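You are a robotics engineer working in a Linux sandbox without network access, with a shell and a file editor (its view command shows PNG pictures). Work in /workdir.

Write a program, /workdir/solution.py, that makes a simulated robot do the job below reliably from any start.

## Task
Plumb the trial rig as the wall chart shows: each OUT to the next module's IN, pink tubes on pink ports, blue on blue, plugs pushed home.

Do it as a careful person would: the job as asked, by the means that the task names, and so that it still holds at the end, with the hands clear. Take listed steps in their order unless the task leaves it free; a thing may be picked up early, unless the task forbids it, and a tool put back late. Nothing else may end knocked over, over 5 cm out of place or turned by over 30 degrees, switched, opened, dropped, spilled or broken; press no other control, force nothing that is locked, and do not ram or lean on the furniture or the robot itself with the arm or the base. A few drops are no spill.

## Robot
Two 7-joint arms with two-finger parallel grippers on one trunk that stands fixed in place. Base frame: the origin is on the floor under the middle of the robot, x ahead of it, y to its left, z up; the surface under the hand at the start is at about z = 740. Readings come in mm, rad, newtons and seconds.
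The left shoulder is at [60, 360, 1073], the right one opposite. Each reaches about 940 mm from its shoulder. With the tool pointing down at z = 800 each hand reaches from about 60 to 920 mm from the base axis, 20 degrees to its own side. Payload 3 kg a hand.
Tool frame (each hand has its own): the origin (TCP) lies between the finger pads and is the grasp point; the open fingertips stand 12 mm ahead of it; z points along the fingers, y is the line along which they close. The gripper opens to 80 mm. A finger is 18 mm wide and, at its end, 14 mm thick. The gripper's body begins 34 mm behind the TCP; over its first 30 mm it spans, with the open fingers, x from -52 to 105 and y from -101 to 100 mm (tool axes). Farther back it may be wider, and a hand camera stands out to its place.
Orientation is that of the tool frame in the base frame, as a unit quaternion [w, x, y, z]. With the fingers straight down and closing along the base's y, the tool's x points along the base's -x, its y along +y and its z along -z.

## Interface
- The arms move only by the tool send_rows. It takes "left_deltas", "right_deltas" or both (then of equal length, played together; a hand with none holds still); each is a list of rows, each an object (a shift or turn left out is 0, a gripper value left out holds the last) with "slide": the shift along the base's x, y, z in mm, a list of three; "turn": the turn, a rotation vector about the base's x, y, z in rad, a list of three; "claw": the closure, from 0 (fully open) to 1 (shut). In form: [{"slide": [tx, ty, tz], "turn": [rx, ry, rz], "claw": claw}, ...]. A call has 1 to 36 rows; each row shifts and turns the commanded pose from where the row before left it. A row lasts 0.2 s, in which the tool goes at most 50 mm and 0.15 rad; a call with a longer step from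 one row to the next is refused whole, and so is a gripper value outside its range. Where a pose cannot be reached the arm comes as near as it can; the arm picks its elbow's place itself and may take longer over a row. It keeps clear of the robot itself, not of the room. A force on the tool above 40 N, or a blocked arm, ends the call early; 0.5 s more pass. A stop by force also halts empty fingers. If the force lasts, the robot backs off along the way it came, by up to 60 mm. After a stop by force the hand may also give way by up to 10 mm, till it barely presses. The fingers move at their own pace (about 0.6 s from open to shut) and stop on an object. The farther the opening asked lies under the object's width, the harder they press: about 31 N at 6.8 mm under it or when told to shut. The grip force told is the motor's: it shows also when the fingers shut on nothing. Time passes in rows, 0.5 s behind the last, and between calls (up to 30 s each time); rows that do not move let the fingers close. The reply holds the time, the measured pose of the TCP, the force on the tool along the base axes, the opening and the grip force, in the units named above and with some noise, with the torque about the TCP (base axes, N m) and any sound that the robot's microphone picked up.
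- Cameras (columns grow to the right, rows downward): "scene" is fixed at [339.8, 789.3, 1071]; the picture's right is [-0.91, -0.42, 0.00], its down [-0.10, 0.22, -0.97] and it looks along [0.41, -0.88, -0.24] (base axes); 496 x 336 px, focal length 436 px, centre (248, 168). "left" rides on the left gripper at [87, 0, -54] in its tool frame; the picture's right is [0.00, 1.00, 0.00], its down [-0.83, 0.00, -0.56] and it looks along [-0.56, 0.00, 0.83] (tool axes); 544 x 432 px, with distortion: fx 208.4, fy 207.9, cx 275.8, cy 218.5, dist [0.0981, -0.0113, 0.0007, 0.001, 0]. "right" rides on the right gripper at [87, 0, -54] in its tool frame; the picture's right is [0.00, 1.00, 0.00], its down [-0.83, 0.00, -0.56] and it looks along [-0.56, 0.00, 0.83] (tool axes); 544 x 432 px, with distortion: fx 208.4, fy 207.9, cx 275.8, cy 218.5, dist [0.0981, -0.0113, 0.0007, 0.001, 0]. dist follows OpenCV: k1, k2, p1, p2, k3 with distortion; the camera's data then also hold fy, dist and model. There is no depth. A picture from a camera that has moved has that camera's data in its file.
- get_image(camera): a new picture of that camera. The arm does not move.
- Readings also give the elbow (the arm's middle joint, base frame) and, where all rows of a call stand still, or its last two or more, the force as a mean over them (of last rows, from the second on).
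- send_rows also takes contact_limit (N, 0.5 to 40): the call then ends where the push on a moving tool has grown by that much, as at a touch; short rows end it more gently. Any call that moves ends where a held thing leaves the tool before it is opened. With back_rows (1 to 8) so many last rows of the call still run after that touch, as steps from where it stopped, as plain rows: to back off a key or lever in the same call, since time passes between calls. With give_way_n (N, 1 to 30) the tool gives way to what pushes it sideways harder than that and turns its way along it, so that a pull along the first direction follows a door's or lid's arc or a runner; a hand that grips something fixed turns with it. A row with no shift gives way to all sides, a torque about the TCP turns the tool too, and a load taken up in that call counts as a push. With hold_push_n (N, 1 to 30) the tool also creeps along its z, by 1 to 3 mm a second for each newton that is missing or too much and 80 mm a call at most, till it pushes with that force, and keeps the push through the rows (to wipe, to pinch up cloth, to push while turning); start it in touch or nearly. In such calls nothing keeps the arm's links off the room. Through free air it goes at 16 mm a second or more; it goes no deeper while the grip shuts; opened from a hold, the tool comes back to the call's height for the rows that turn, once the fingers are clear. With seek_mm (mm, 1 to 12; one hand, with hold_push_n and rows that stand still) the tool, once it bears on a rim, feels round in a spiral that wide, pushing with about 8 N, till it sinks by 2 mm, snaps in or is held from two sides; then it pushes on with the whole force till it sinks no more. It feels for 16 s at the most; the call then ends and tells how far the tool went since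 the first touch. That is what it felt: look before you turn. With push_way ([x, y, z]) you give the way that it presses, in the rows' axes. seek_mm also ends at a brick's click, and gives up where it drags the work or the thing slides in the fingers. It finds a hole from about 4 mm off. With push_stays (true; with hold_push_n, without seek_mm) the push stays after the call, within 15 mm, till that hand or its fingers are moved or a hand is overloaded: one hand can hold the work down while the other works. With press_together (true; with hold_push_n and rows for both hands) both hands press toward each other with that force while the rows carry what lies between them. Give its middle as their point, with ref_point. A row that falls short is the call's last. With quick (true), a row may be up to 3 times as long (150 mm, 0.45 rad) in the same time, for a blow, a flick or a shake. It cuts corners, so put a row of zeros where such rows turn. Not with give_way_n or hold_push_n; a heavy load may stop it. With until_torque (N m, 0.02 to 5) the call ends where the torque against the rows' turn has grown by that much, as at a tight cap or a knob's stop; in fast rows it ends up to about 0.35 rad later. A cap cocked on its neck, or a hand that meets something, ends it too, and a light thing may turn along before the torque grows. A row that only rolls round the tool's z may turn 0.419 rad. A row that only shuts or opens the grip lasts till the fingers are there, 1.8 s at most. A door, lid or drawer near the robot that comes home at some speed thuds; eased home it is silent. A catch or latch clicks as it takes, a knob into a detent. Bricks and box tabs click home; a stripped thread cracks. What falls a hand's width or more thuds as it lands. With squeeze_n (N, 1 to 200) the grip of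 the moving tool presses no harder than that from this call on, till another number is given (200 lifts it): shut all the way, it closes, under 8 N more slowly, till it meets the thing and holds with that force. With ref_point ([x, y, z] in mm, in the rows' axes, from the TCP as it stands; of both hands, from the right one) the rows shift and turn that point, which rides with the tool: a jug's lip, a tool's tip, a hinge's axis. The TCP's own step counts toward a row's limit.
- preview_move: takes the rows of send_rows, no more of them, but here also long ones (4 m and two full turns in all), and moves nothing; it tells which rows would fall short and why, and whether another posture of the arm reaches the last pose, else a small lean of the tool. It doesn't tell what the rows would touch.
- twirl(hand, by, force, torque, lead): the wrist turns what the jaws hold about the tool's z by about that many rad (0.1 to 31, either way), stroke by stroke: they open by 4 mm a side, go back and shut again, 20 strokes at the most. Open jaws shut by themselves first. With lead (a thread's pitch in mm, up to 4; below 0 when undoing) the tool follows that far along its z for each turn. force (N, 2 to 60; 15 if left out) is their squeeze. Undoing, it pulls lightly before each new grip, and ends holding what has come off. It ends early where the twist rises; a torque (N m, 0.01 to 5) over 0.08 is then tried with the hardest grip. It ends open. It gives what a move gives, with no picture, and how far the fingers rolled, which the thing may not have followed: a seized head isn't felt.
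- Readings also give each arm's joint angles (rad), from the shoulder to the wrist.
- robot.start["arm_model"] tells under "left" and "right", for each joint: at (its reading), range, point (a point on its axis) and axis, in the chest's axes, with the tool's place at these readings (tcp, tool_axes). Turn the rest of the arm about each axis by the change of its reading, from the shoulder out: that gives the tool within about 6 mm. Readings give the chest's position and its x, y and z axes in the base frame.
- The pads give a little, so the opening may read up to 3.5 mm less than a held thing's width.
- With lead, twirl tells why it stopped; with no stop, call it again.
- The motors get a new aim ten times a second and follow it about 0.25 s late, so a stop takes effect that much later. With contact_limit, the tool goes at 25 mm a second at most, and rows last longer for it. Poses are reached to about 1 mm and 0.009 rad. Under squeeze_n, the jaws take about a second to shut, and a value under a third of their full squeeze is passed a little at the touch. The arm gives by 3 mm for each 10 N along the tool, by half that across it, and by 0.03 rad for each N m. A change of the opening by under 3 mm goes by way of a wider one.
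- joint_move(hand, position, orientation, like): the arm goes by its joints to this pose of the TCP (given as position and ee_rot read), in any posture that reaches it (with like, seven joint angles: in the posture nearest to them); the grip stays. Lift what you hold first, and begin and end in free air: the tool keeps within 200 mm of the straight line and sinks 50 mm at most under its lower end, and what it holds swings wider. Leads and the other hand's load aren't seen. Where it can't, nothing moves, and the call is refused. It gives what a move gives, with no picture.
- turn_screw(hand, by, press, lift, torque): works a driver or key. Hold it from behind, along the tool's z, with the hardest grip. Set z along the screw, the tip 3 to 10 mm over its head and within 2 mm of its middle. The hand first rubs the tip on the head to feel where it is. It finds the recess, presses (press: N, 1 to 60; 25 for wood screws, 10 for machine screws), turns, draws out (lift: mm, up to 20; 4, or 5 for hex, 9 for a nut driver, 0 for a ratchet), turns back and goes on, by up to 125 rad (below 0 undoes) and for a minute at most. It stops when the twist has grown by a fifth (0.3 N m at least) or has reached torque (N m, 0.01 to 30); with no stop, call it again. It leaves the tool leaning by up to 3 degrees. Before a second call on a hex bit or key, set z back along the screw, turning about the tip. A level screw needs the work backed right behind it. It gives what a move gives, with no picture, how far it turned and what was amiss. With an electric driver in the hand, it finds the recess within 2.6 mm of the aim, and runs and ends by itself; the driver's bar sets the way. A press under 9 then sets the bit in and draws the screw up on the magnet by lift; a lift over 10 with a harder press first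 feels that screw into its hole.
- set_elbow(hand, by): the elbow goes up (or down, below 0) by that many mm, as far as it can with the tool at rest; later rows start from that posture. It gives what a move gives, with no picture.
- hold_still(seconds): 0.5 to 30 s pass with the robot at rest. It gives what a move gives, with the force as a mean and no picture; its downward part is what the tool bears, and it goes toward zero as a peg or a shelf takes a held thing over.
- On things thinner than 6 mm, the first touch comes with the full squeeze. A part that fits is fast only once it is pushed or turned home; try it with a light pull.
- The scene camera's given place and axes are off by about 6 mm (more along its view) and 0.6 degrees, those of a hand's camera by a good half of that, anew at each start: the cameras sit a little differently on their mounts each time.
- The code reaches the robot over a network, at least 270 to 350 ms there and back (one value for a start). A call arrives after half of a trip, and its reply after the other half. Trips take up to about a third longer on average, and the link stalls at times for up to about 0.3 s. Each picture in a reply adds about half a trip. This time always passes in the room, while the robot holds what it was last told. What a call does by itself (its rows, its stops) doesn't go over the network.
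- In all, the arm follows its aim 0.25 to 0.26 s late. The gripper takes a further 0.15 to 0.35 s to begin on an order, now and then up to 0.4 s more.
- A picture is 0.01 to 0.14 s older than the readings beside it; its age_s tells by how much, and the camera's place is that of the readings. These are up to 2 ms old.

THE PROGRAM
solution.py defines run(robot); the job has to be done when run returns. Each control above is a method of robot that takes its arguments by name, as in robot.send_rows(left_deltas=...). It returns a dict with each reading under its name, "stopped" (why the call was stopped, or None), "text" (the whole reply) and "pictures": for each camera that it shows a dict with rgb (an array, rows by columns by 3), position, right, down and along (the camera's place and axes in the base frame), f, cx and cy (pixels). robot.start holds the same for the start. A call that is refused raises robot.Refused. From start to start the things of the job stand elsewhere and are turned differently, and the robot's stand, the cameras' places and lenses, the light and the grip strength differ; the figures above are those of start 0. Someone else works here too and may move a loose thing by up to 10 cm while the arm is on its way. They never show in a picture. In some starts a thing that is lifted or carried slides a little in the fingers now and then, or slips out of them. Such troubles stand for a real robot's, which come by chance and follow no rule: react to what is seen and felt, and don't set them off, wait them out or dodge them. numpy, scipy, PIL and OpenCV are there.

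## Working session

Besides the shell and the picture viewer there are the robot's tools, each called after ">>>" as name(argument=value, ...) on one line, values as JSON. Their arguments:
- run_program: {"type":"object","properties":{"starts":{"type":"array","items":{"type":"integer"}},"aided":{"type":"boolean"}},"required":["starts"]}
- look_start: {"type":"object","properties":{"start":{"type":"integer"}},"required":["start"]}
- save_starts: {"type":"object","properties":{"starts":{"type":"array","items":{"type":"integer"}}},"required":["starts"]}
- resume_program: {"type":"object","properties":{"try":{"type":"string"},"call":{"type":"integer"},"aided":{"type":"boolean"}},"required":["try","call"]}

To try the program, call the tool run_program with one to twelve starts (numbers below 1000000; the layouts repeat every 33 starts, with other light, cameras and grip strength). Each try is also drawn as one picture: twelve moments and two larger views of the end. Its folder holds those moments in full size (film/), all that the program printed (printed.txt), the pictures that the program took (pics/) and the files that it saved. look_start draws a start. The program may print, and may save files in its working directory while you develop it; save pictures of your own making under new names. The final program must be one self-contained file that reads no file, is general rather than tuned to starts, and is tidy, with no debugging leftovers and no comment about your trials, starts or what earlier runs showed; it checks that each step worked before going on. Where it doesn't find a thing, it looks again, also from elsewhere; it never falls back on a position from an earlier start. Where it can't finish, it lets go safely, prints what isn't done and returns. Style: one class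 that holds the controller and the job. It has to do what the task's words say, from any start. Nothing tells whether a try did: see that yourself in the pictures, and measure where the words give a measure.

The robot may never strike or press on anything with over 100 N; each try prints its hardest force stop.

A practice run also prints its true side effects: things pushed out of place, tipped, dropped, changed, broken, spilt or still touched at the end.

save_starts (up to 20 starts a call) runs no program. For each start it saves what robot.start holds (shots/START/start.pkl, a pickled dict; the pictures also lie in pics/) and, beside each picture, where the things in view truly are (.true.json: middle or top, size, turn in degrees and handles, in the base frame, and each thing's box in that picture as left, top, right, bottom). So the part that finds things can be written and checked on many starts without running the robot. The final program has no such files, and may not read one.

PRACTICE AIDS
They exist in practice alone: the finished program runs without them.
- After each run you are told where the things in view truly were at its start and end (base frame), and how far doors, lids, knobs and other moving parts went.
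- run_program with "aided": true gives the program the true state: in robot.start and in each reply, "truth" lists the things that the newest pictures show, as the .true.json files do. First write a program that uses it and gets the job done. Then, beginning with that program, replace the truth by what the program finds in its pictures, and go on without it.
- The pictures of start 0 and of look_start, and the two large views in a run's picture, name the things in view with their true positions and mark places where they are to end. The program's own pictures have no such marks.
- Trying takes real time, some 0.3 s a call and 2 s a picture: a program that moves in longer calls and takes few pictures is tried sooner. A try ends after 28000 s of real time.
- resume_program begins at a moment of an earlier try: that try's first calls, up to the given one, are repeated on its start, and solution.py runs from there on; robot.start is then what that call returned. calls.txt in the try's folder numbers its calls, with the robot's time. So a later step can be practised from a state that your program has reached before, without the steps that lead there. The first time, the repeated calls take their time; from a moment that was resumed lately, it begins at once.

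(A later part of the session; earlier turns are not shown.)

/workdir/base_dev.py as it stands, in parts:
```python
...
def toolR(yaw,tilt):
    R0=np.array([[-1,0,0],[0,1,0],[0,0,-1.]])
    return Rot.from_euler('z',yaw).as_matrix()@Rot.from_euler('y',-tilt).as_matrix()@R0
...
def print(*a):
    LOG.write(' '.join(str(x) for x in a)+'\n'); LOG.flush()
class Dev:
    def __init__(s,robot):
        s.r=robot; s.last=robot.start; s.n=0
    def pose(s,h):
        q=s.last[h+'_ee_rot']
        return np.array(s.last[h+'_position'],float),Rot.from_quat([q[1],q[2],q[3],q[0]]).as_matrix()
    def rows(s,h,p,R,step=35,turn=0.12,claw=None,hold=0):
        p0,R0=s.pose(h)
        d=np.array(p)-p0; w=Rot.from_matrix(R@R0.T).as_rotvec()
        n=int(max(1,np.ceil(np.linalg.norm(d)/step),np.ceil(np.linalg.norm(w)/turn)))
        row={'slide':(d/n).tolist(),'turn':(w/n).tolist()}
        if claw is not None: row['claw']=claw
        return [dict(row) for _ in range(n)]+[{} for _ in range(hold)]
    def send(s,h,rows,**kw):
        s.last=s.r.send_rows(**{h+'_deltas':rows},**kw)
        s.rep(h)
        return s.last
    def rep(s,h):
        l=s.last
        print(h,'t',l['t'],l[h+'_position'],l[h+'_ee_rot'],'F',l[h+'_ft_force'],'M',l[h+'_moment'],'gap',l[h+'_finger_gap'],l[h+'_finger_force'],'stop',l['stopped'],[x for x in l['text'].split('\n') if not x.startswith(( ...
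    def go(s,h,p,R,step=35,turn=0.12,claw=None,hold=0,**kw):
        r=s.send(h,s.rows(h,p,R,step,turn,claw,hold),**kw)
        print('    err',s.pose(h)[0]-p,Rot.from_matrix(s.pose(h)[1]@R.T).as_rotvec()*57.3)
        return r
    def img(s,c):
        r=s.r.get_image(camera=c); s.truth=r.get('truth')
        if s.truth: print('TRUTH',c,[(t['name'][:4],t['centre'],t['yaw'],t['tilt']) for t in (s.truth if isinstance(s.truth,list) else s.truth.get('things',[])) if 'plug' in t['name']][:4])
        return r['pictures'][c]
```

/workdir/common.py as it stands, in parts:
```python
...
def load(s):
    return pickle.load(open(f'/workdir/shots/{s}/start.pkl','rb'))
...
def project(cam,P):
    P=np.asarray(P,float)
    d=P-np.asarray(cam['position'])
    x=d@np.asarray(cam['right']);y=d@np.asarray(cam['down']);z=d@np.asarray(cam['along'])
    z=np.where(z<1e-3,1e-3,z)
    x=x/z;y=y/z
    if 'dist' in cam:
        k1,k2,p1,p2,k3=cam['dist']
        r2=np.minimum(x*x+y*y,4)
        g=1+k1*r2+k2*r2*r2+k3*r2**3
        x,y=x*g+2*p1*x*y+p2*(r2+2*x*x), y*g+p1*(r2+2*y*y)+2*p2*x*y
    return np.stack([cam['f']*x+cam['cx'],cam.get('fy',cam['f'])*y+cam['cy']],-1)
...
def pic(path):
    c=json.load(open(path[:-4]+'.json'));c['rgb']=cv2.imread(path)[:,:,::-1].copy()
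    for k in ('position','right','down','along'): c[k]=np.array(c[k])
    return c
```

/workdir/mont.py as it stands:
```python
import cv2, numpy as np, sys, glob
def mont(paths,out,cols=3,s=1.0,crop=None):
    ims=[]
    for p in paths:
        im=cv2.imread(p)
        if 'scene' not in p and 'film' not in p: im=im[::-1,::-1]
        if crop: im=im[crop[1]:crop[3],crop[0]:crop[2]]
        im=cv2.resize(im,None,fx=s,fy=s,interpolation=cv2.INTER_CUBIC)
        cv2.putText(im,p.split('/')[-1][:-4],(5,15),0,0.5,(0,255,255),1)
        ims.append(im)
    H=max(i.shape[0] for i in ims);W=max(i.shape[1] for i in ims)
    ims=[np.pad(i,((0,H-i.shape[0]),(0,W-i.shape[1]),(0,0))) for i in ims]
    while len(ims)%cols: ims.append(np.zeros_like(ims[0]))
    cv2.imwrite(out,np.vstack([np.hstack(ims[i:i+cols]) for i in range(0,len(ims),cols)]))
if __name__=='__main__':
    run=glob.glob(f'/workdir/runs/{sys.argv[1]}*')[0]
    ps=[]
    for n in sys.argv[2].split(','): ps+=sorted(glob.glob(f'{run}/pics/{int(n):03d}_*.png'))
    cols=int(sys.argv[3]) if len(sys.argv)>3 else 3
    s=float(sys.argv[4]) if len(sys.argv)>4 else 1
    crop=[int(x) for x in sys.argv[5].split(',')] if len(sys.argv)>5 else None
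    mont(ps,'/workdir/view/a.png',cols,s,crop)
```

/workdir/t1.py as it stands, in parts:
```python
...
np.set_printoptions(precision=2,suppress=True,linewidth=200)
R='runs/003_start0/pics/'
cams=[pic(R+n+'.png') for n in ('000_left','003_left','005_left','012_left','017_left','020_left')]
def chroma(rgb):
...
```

View /workdir/view/a.png

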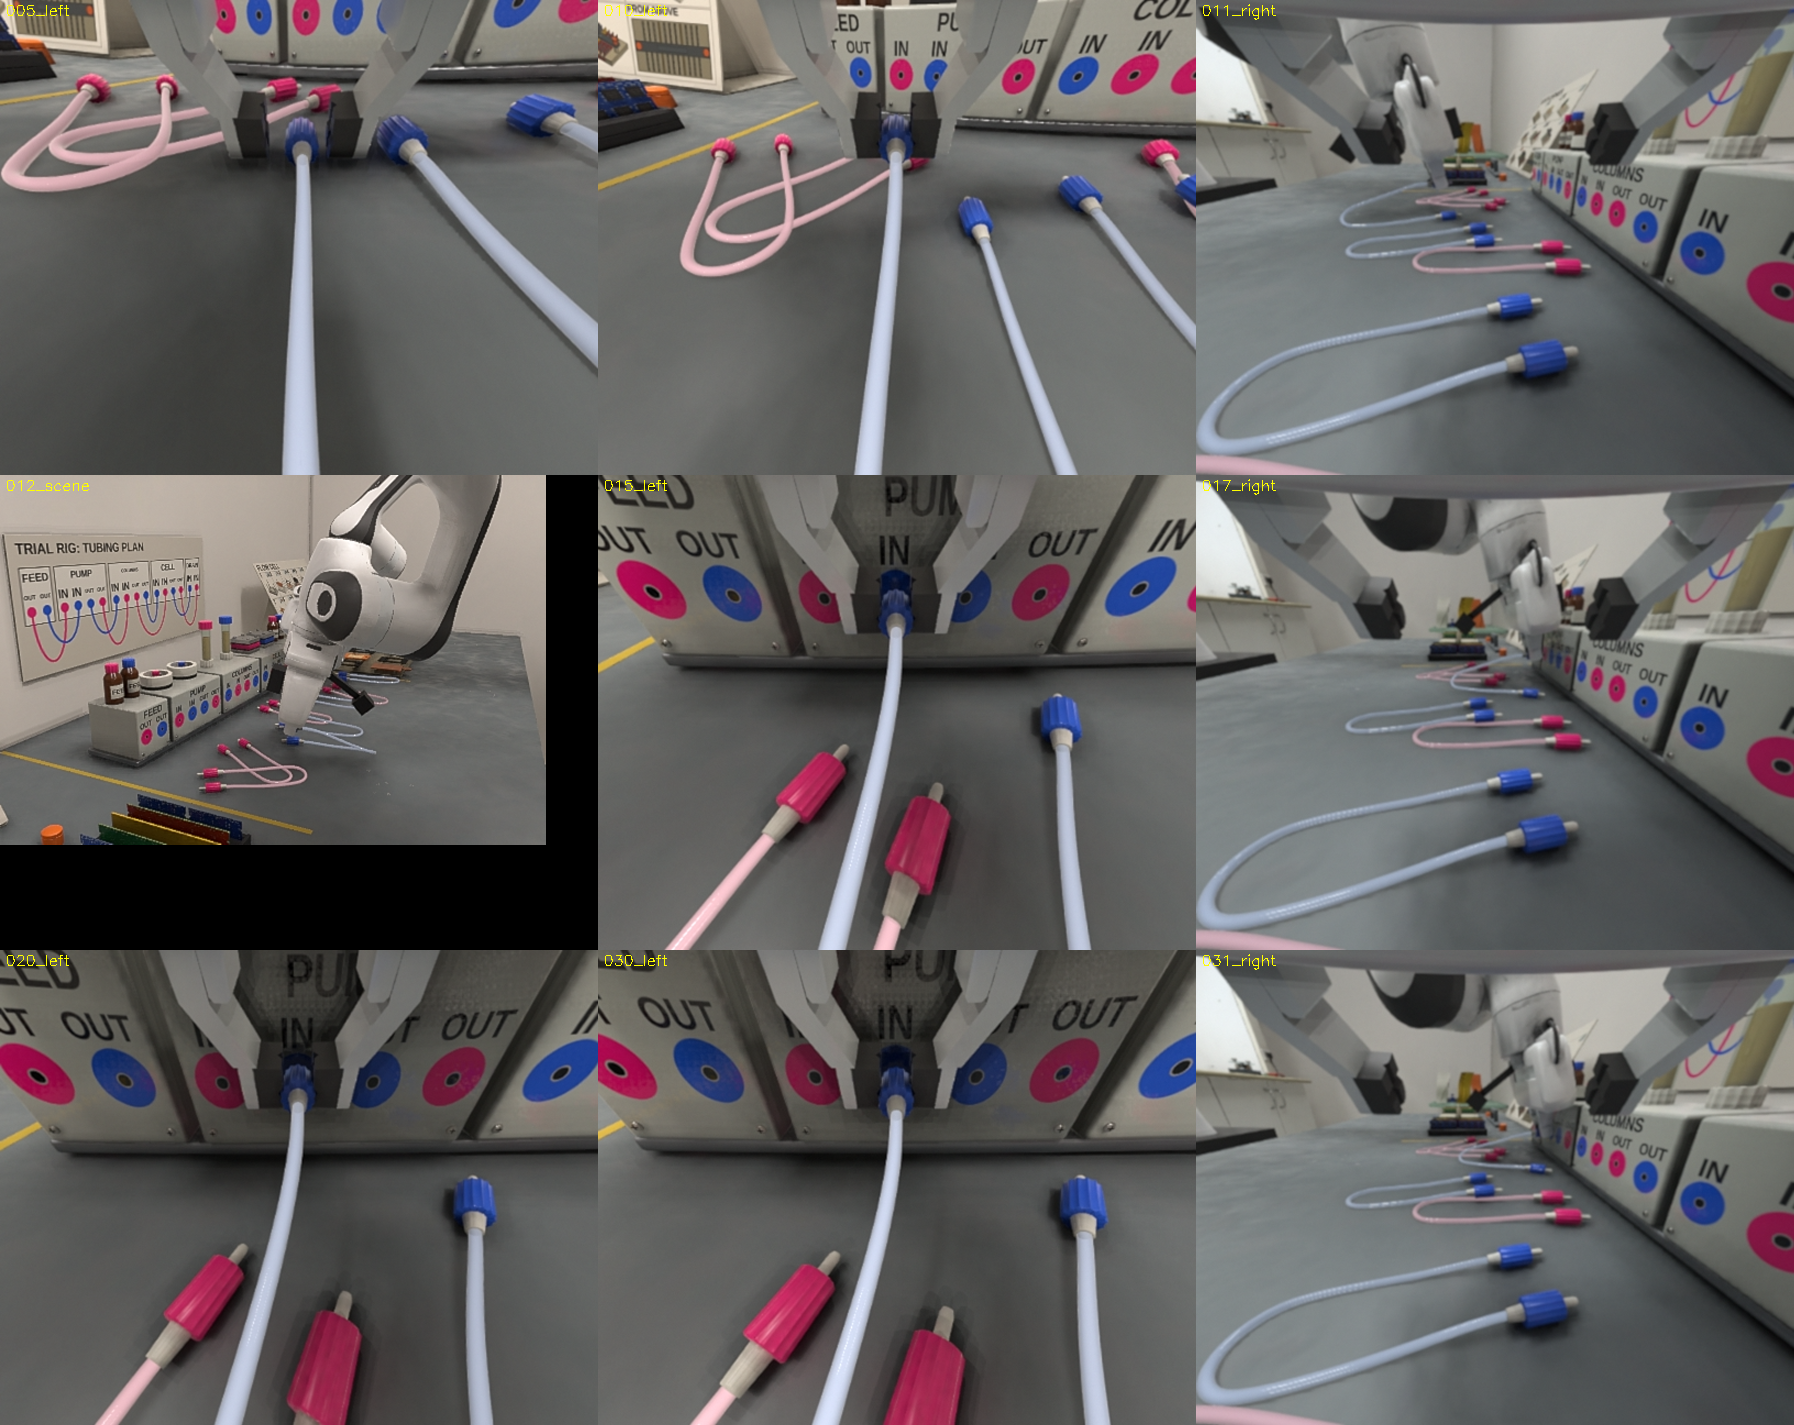

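```bash
cd /workdir; python3 - <<'EOF'
s=open('base_dev.py').read()
s=s.replace("s.last=robot.start; s.n=0","s.last=robot.start; s.n=0; s.cmd={h:s.pose(h) for h in ('left','right')}")
s=s.replace("        p0,R0=s.pose(h)\n","        p0,R0=s.cmd[h]\n")
s=s.replace("""        s.rep(h)
""","""        p,R=s.cmd[h]
        for r in rows:
            p=p+np.array(r.get('slide',[0,0,0])); R=Rot.from_rotvec(r.get('turn',[0,0,0])).as_matrix()@R
        if s.last['stopped'] or 'hold_push_n' in kw: p=s.pose(h)[0]
        s.cmd[h]=p,R
        s.rep(h)
""")
s=s.replace("'stop',l['stopped'],","")
open('base_dev.py','w').write(s)
EOF
cat base_dev.py > solution.py; cat >> solution.py <<'EOF'
def run(robot):
    d=Dev(robot)
    yaw=np.radians(-2.34); n=np.array([np.cos(yaw),np.sin(yaw),0])
    P3=np.array([787.85,149.33,785.3]); P1=np.array([791.04,227.18,785.3])
    T=np.radians(15)
    py=np.radians(15); a=np.array([np.cos(py),np.sin(py),0])
    G=np.array([612,144,754.3])-7*a
    d.go('left',[600,150,1000],toolR(0,0))
    d.go('right',[600,-110,980],toolR(np.pi/2,1.0))
    d.img('right')
    d.go('left',[600,150,1000],toolR(-1.0,0))
    d.img('right')
    d.go('left',[600,150,1000],toolR(1.0,0))
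    d.img('right')
    d.go('right',[700,-120,850],toolR(1.45,0.6))
    d.go('left',G+[0,0,40],toolR(py,T),claw=0.7,hold=1)
    d.go('left',G,toolR(py,T),step=10,hold=1)
    d.send('left',[{'claw':1.0}]+[{}]*2)
    d.go('left',G+[0,0,40],toolR(py,T),step=10,hold=1)
    d.img('left')
    R=toolR(yaw,T)
    pre=P3-n*(7+18.5+6)+[0,0,7.5]
    d.go('left',pre,R,step=15,hold=2)
    d.img('left')
    d.go('left',pre+n*20,R,step=1,contact_limit=4)
    print('dist',(P3-d.pose('left')[0])@n)
    d.img('left')
    for i in range(10):
        r=d.send('left',[{'slide':(n*1.5).tolist()},{},{},{}])
        print('dist',(P3-d.pose('left')[0])@n)
        if abs(r['left_ft_force'][0])>22: break
    d.img('left'); d.img('right')
    for i in range(14):
        r=d.send('left',[{'slide':(-n*1.5).tolist()},{},{},{}])
        print('dist',(P3-d.pose('left')[0])@n)
    d.img('left'); d.img('right')
EOF
```

```text
(no output)
```

>>> run_program(starts=[0], aided=true)

```text
start 0: the program ran to its end; ended at 77 s after 45 calls; force stops 0; side effects: tb blue tube1 a is still touched; picture: runs/006_start0/film.png
truly, at the start (base frame, mm): pink jumper tube middle [609.0, 231.0, 745.0]; pink luer plug middle [662.0, 293.0, 746.0], turned -56.0 degrees; pink luer plug middle [686.0, 259.0, 747.0], turned -56.0 degrees; blue jumper tube middle [540.0, 104.0, 743.0]; blue luer plug middle [612.0, 144.0, 746.0], turned -75.0 degrees; blue luer plug middle [622.0, 106.0, 746.0], turned -75.0 degrees; pink jumper tube middle [631.0, 202.0, 743.0]; pink luer plug middle [710.0, 182.0, 746.0], turned -119.0 degrees; pink luer plug middle [691.0, 147.0, 746.0], turned -118.0 degrees; blue jumper tube middle [584.0, 16.0, 744.0]; blue luer plug middle [662.0, 48.0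, 746.0], turned -83.0 degrees; blue luer plug middle [665.0, -3.0, 750.0], turned -88.0 degrees; pink jumper tube middle [653.0, -25.0, 743.0]; pink luer plug middle [732.0, -16.0, 746.0], turned -100.0 degrees; pink luer plug middle [731.0, -55.0, 746.0], turned -99.0 degrees; blue jumper tube middle [600.0, -129.0, 743.0]
truly, at the end (base frame, mm): pink jumper tube middle [609.0, 231.0, 745.0]; pink luer plug middle [662.0, 293.0, 746.0], turned -56.0 degrees; pink luer plug middle [686.0, 259.0, 747.0], turned -56.0 degrees; blue jumper tube middle [685.0, 133.0, 756.0]; blue luer plug middle [766.0, 152.0, 785.0], turned -93.0 degrees; blue luer plug middle [752.0, 74.0, 746.0], turned -117.0 degrees; pink jumper tube middle [631.0, 202.0, 743.0]; pink luer plug middle [710.0, 182.0, 746.0], turned -119.0 degrees; pink luer plug middle [691.0, 147.0, 746.0], turned -118.0 degrees; blue jumper tube middle [584.0, 16.0, 744.0]; blue luer plug middle [662.0, 48.0, 746.0], turned -83.0 degrees; blue luer plug middle [665.0, -3.0, 750.0], turned -88.0 degrees; pink jumper tube middle [653.0, -25.0, 743.0]; pink luer plug middle [732.0, -16.0, 746.0], turned -100.0 degrees; pink luer plug middle [731.0, -55.0, 746.0], turned -99.0 degrees; blue jumper tube middle [600.0, -129.0, 743.0]
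```

```bash
cd /workdir; R=runs/$(ls runs | tail -1); ls $R/pics | grep -v json | tr '\n' ' '; tail -n +16 $R/log.txt | sed -e "s/\[('pink.*88), //" -e 's/\[0.1[0-9]*, [-0-9., ]*\]//' | awk '/^dist/{printf " %s\n",substr($0,1,10);next}{printf "\n%s",$0}' | grep -v '^$' | cut -c1-260
```

```text
000_left.png 000_right.png 000_scene.png 004_right.png 006_right.png 009_right.png 016_left.png 019_left.png 021_left.png 035_left.png 036_right.png 055_left.png 056_right.png left t 21.0 [604.9, 141.5, 754.4]  F [-1.5, -0.4, -0.7] M [-0.02, 0.0, -0.01] gap 24.0 0.0 []
    err [-0.34 -0.69  0.1 ] [ 0.11  0.06 -0.03]
left t 22.9 [604.9, 141.4, 754.4]  F [0.0, 0.0, 0.1] M [-0.01, 0.0, -0.01] gap 11.2 30.7 []
left t 24.8 [604.1, 142.8, 792.8]  F [-1.3, 0.5, -0.4] M [0.02, 0.01, -0.02] gap 11.2 30.6 []
    err [-1.14  0.61 -1.5 ] [ 0.11  0.06 -0.03]
TRUTH left ('blue', [611.0, 145.0, 785.0], -75.0, 90), ('blue', [623.0, 104.0, 746.0], -77.0, 90)]
left t 28.8 [756.4, 152.4, 792.2]  F [-0.4, -0.4, -0.4] M [-0.05, 0.01, 0.01] gap 11.2 30.8 []
    err [ 0.02  1.78 -0.6 ] [-0.12  0.06 -0.22]
TRUTH left ('blue', [764.0, 152.0, 784.0], -92.0, 90), ('blue', [741.0, 79.0, 746.0], -117.0, 90)]
left t 32.7 [765.3, 150.6, 793.0]  F [0.5, -1.1, 0.0] M [-0.01, 0.0, 0.02] gap 11.2 30.5 ["stopped in row 12 (left hand): the force on the tool changed by as much as was asked; the commanded pose now lies on the row's line, as far along as the tool got"]
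    err [-11.06   0.8    0.2 ] [-0.12  0.06 -0.22] dist 22.58
TRUTH left ('blue', [773.0, 150.0, 785.0], -92.0, 90), ('blue', [748.0, 76.0, 746.0], -120.0, 90)]
left t 35.1 [765.3, 150.6, 793.0]  F [-3.1, -0.8, 0.9] M [0.02, 0.0, -0.01] gap 11.2 30.9 [] dist 22.58
left t 36.8 [766.4, 150.5, 793.1]  F [-6.1, -0.2, 2.5] M [0.01, 0.0, -0.03] gap 11.2 31.0 [] dist 21.47
left t 38.5 [767.1, 150.5, 793.2]  F [-7.3, 0.7, 1.6] M [-0.02, 0.03, 0.01] gap 11.2 31.5 [] dist 20.78
left t 40.2 [769.4, 150.2, 793.2]  F [-7.2, 1.1, 3.7] M [0.01, 0.01, 0.01] gap 11.2 30.8 [] dist 18.47
left t 41.8 [770.1, 150.3, 793.1]  F [-6.7, 0.9, 2.2] M [-0.02, -0.01, 0.0] gap 11.2 30.9 ['heard: snap'] dist 17.77
left t 43.6 [771.7, 150.4, 793.0]  F [-6.8, 1.4, 1.0] M [0.01, 0.02, 0.0] gap 11.2 30.6 [] dist 16.18
left t 45.3 [771.7, 150.4, 793.1]  F [-10.0, 0.8, 2.0] M [0.01, 0.05, -0.04] gap 11.2 31.2 [] dist 16.18
left t 47.0 [771.8, 150.5, 793.1]  F [-18.1, 1.2, 4.2] M [0.03, 0.05, 0.0] gap 11.2 31.5 [] dist 16.08
left t 48.6 [771.9, 150.4, 793.0]  F [-20.9, 4.6, 5.7] M [0.05, 0.14, 0.01] gap 11.2 30.9 [] dist 15.98
left t 50.4 [772.2, 150.4, 793.0]  F [-23.7, 2.4, 6.8] M [0.04, 0.2, 0.01] gap 11.2 31.0 [] dist 15.68
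TRUTH left ('blue', [779.0, 150.0, 785.0], -93.0, 90), ('blue', [752.0, 74.0, 746.0], -121.0, 90)]
TRUTH right ('blue', [779.0, 150.0, 785.0], -93.0, 90), ('blue', [752.0, 74.0, 746.0], -121.0, 90)]
left t 53.2 [772.2, 150.4, 793.0]  F [-19.7, 1.8, 5.4] M [0.04, 0.17, 0.0] gap 11.2 30.9 [] dist 15.68
left t 54.9 [772.2, 150.4, 792.9]  F [-16.9, 1.8, 5.0] M [0.01, 0.12, -0.03] gap 11.2 31.4 [] dist 15.68
left t 56.5 [772.2, 150.5, 792.9]  F [-9.8, 1.0, 3.1] M [0.01, 0.1, -0.02] gap 11.2 31.1 [] dist 15.68
left t 58.2 [772.2, 150.4, 792.8]  F [-7.3, 1.6, 1.8] M [0.03, 0.09, 0.0] gap 11.2 31.3 [] dist 15.68
left t 60.0 [772.1, 150.5, 792.8]  F [-3.0, -1.2, 1.6] M [-0.01, 0.07, 0.0] gap 11.2 31.0 [] dist 15.78
left t 61.6 [772.0, 150.5, 792.7]  F [5.1, -1.5, -3.0] M [-0.04, 0.02, -0.03] gap 11.2 31.0 [] dist 15.88
left t 63.4 [771.0, 150.5, 792.9]  F [6.8, -3.2, -2.5] M [0.01, 0.01, -0.07] gap 11.2 31.5 [] dist 16.88
left t 65.1 [769.2, 150.5, 792.8]  F [6.7, -2.4, -3.5] M [0.01, 0.02, -0.06] gap 11.2 31.6 [] dist 18.68
left t 66.8 [768.4, 150.7, 792.8]  F [7.2, -2.5, -3.1] M [-0.03, 0.0, -0.08] gap 11.2 31.3 [] dist 19.48
left t 68.5 [765.5, 150.7, 792.9]  F [3.0, -2.7, -0.2] M [-0.02, -0.03, -0.04] gap 11.2 30.6 [] dist 22.38
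left t 70.2 [763.2, 150.9, 792.8]  F [1.0, -2.6, -0.4] M [-0.06, -0.05, -0.08] gap 11.2 30.5 ['heard: pop'] dist 24.69
left t 71.8 [761.9, 151.9, 793.7]  F [0.2, 0.1, -0.4] M [0.0, 0.02, 0.0] gap 11.2 30.9 [] dist 26.03
left t 73.5 [760.3, 151.4, 793.3]  F [0.4, 0.4, 0.4] M [0.03, 0.0, 0.04] gap 11.2 31.0 [] dist 27.61
left t 75.1 [758.7, 151.9, 792.9]  F [0.4, -0.4, 0.7] M [0.02, 0.02, 0.0] gap 11.2 30.7 [] dist 29.23
TRUTH left ('blue', [766.0, 152.0, 785.0], -93.0, 91), ('blue', [752.0, 74.0, 746.0], -117.0, 90)]
TRUTH right ('blue', [766.0, 152.0, 785.0], -93.0, 91), ('blue', [752.0, 74.0, 746.0], -117.0, 90)]
```

```bash
cd /workdir; python3 mont.py 006 4,6,9 3 2.2 150,0,400,260; cp view/a.png view/b.png; python3 mont.py 006 16,19,35 3 2.2 150,20,400,200; python3 -c "
import cv2,numpy as np
cv2.imwrite('view/a.png',np.vstack([cv2.imread('view/b.png'),cv2.imread('view/a.png')]))"
```

```text
(no output)
```

View /workdir/view/a.png

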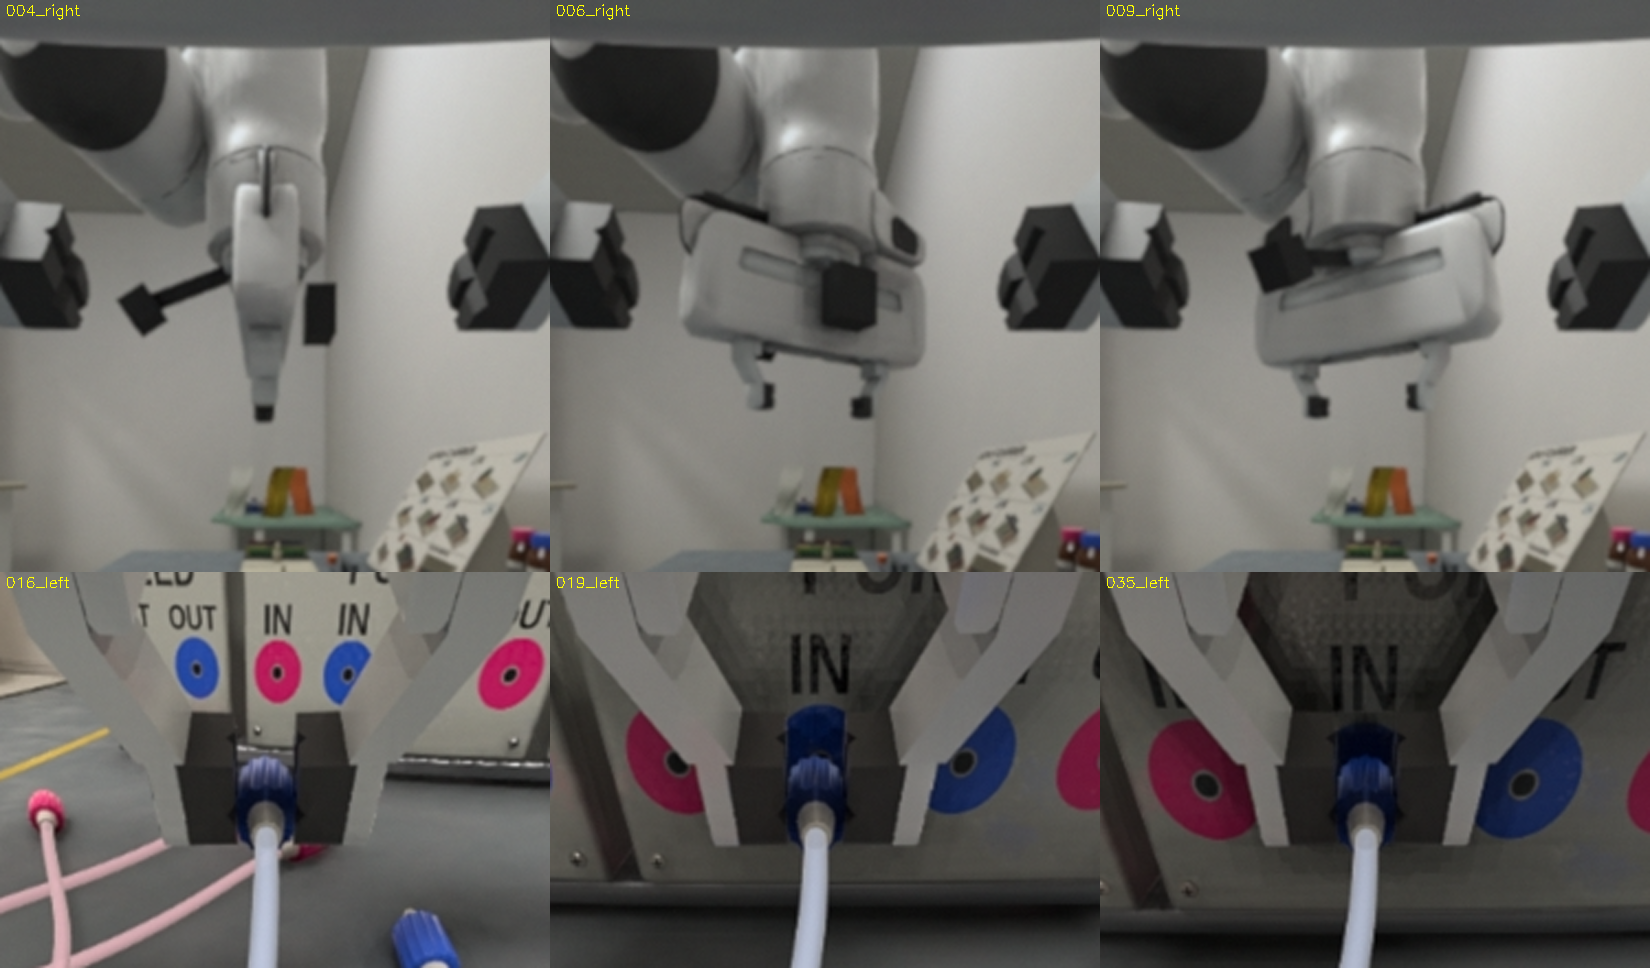

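```bash
cd /workdir; python3 - <<'EOF'
from common import *
c=pic('runs/006_start0/pics/004_right.png')
ims=[]
for y in (150,130,55):
    xs=np.arange(470,680,1/3);zs=np.arange(1160,970,-1/3)
    X,Z=np.meshgrid(xs,zs)
    uv=project(c,np.stack([X,np.full_like(X,y),Z],-1)).astype(np.float32)
    im=cv2.remap(c['rgb'],uv[...,0],uv[...,1],cv2.INTER_CUBIC)[:,:,::-1].copy()
    for x in range(480,680,20):
        cv2.line(im,((x-470)*3,0),((x-470)*3,600),(0,255,255) if x==600 else (0,120,0),1);cv2.putText(im,str(x-600),((x-470)*3,10),0,.35,(0,0,255))
    for z in range(980,1160,20):
        cv2.line(im,(0,(1160-z)*3),(700,(1160-z)*3),(0,255,255) if z==1000 else (0,120,0),1);cv2.putText(im,str(z-1000),(0,(1160-z)*3),0,.35,(0,0,255))
    ims.append(im)
cv2.imwrite('view/a.png',np.hstack(ims))
EOF
```

```text
(no output)
```

View /workdir/view/a.png

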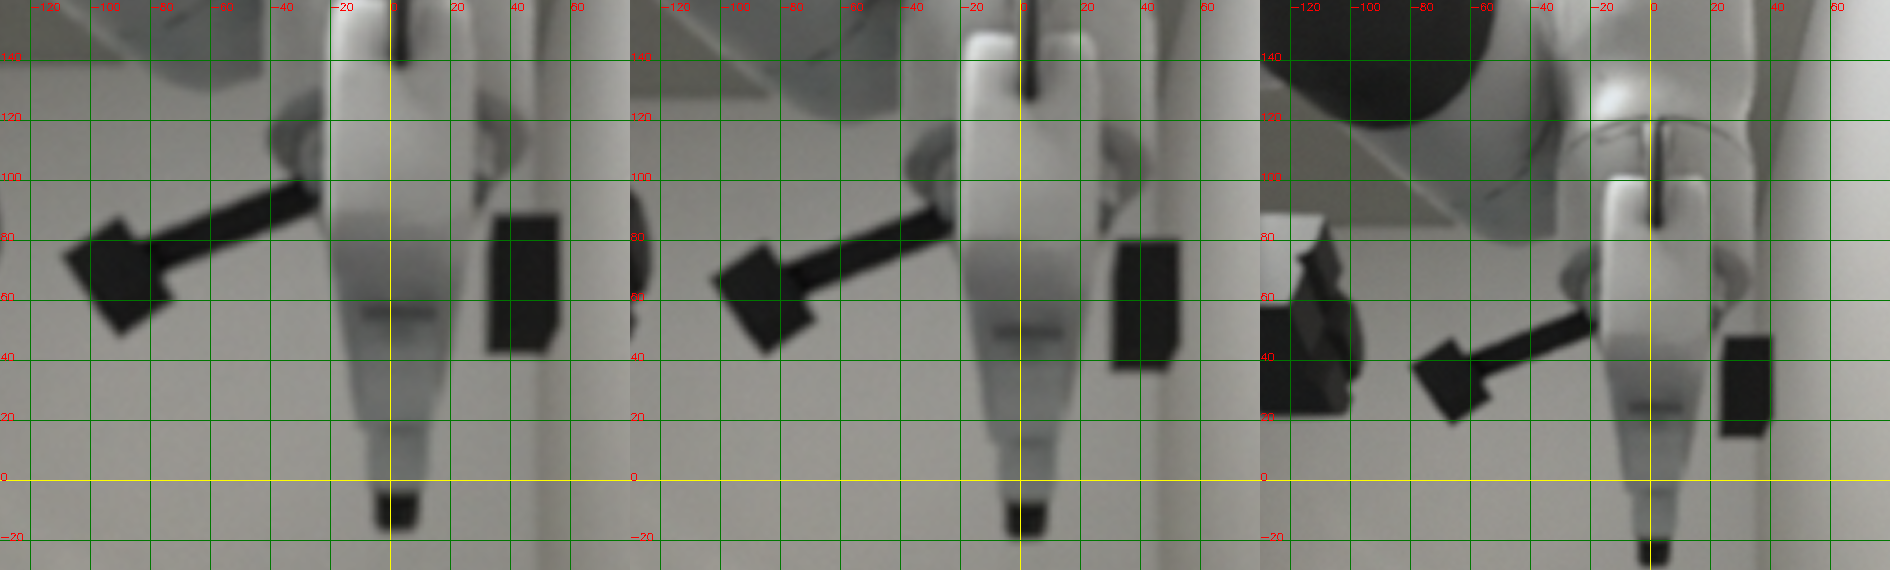

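```bash
cd /workdir; python3 - <<'EOF'
from common import *
from scipy.spatial.transform import Rotation as Rot
np.set_printoptions(precision=2,suppress=True,linewidth=200)
def rel(c,p,q):
    R=Rot.from_quat([q[1],q[2],q[3],q[0]]).as_matrix()
    return R.T@(c['position']-np.array(p)), R.T@c['along'], R.T@c['right']
for s in range(4):
    d=load(s)
    for h in ('left','right'): print(s,h,*rel(d['pictures'][h],d[h+'_position'],d[h+'_ee_rot']))
R='runs/003_start0/pics/'
for n,p,q in [('003_left',[699.8, 180.2, 850.0],[0.124, -0.001, 0.992, 0.0]),('005_left',[750.0, 160.2, 791.1],[0.124, 0.0, 0.992, 0.0]),('012_left',[611.3, 143.9, 788.5],[0.126, -0.129, 0.984, 0.017]),('020_left',[612.5, 144.8, 800.8],[0.002, -0.132, 0.991, 0.0]),('009_right',[699.2, -120.0, 902.3],[0.242, -0.541, 0.789, 0.165]),('014_right',[620.2, -80.4, 879.6],[0.265, -0.606, 0.717, 0.221])]:
    print(n,*rel(pic(R+n+'.png'),p,q))
# rig face elevation and top view
c=load(0)['pictures']
yaw=np.radians(-2.34); n=np.array([np.cos(yaw),np.sin(yaw),0]); u=np.array([n[1],-n[0],0]); P0=np.array([792.47,262.09,0])
def fix(c,x):
    M=np.stack([c['right'],c['down'],c['along']],1);c=dict(c)
    c['position']=c['position']+M@x[:3];M=M@Rot.from_rotvec(x[3:6]).as_matrix()
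    c['right'],c['down'],c['along']=M.T;return c
x=np.r_[0.87,-1.94,5.85,np.radians([-0.19,0.4,-0.1])]
a=fix(pic(R+'003_left.png'),x)
U,Z=np.meshgrid(np.arange(-40,260,.25),np.arange(860,730,-.25))
uv=project(a,P0+U[...,None]*u+Z[...,None]*np.array([0,0,1])).astype(np.float32)
im=cv2.remap(a['rgb'],uv[...,0],uv[...,1],1)[:,:,::-1].copy()
for z in range(740,860,10): cv2.line(im,(0,(860-z)*4),(1200,(860-z)*4),(0,150,0));cv2.putText(im,str(z),(0,(860-z)*4),0,.4,(0,255,255))
b=fix(c['left'],x)
U,D=np.meshgrid(np.arange(-40,560,.5),np.arange(120,-20,-.5))
uv=project(b,P0+U[...,None]*u+D[...,None]*n+[0,0,830]).astype(np.float32)
im2=cv2.remap(b['rgb'],uv[...,0],uv[...,1],1)[:,:,::-1].copy()
for z in range(0,120,20): cv2.line(im2,(0,(120-z)*2),(1200,(120-z)*2),(0,150,0));cv2.putText(im2,str(z),(0,(120-z)*2),0,.4,(0,255,255))
cv2.imwrite('view/a.png',np.vstack([im,im2]))
EOF
```

```text
0 left [ 86.9  -0.7 -53.8] [-0.56 -0.    0.83] [-0.  1.  0.]
0 right [ 87.7   1.1 -55. ] [-0.56 -0.    0.83] [-0.  1.  0.]
1 left [ 87.3  -0.4 -54. ] [-0.56  0.    0.83] [0. 1. 0.]
1 right [ 85.9   1.1 -54.9] [-0.56  0.    0.83] [0. 1. 0.]
2 left [ 86.1  -0.5 -53.9] [-0.56  0.    0.83] [ 0.  1. -0.]
2 right [ 87.2   0.1 -54.2] [-0.56  0.    0.83] [ 0.  1. -0.]
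3 left [ 87.2    0.67 -53.9 ] [-0.56  0.    0.83] [-0.  1. -0.]
3 right [ 85.2   0.4 -54.8] [-0.56  0.    0.83] [ 0.  1. -0.]
003_left [ 86.41  -0.62 -53.83] [-0.56 -0.    0.83] [-0.  1.  0.]
005_left [ 86.58  -0.4  -53.97] [-0.57 -0.    0.82] [0. 1. 0.]
012_left [ 86.99  -1.16 -54.49] [-0.56 -0.    0.83] [-0.  1. -0.]
020_left [ 86.8   -1.09 -54.14] [-0.56  0.    0.83] [-0.  1. -0.]
009_right [ 85.43   1.61 -53.74] [-0.57 -0.    0.82] [-0.  1.  0.]
014_right [ 85.02   0.76 -54.29] [-0.56 -0.    0.83] [-0.  1. -0.]
```

View /workdir/view/a.png

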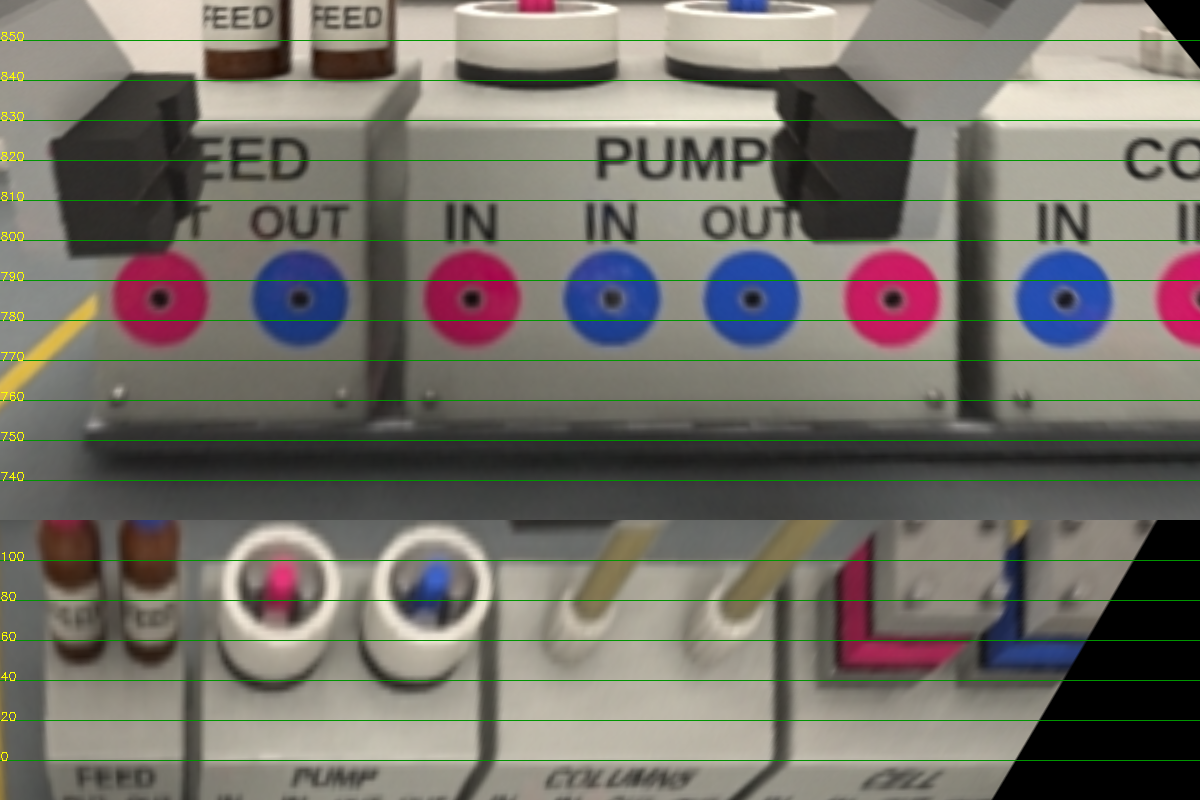

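```bash
cd /workdir; python3 - <<'EOF'
from common import *
from scipy.spatial.transform import Rotation as Rot
np.set_printoptions(precision=4,suppress=True,linewidth=200)
A=[];B=[]
for s in range(33):
    d=load(s)
    for h in ('left','right'):
        q=d[h+'_ee_rot'];c=d['pictures'][h]
        R=Rot.from_quat([q[1],q[2],q[3],q[0]]).as_matrix()
        A.append(np.r_[R.T@(c['position']-np.array(d[h+'_position'])), R.T@c['along'],R.T@c['right']])
        B.append(np.array(d[h+'_position'])-np.array(d['arm_model'][h]['tcp'])-[0,0,1073])
A=np.array(A);print(A.mean(0),A.std(0));print(np.mean(B,0),np.std(B,0))
EOF
cat runs/006_start0/calls.txt | tail -3; ls -la --time-style=full-iso runs/006_start0 runs/005_start0 | cut -c30-
```

```text
[ 86.5605  -0.0899 -54.3879  -0.5624   0.0003   0.8268   0.0003   1.      -0.0002] [0.7481 0.7399 0.4002 0.0007 0.0011 0.0005 0.0011 0.     0.0009]
[0.0167 0.1439 0.0045] [0.141  0.1426 0.0944]
43 75.1 s send_rows
44 75.6 s get_image
45 76.2 s get_image


096 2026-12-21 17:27:35.148140940 +0000 .
096 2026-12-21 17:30:14.376146428 +0000 ..
507 1970-01-01 00:00:00.000000000 +0000 calls.txt
096 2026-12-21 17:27:35.132140939 +0000 film
306 1970-01-01 00:00:00.000000000 +0000 film.png
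473 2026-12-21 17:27:19.548140402 +0000 log.txt
096 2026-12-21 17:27:19.530153179 +0000 pics
  0 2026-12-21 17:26:32.732748765 +0000 printed.txt
195 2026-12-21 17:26:31.617529941 +0000 solution.py



096 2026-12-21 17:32:27.796151026 +0000 .
096 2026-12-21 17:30:14.376146428 +0000 ..
886 1970-01-01 00:00:00.000000000 +0000 calls.txt
096 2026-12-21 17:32:27.772151025 +0000 film
594 1970-01-01 00:00:00.000000000 +0000 film.png
373 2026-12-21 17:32:03.680150195 +0000 log.txt
096 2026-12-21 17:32:03.665351234 +0000 pics
  0 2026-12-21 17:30:15.524146467 +0000 printed.txt
687 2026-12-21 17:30:14.386525156 +0000 solution.py
```

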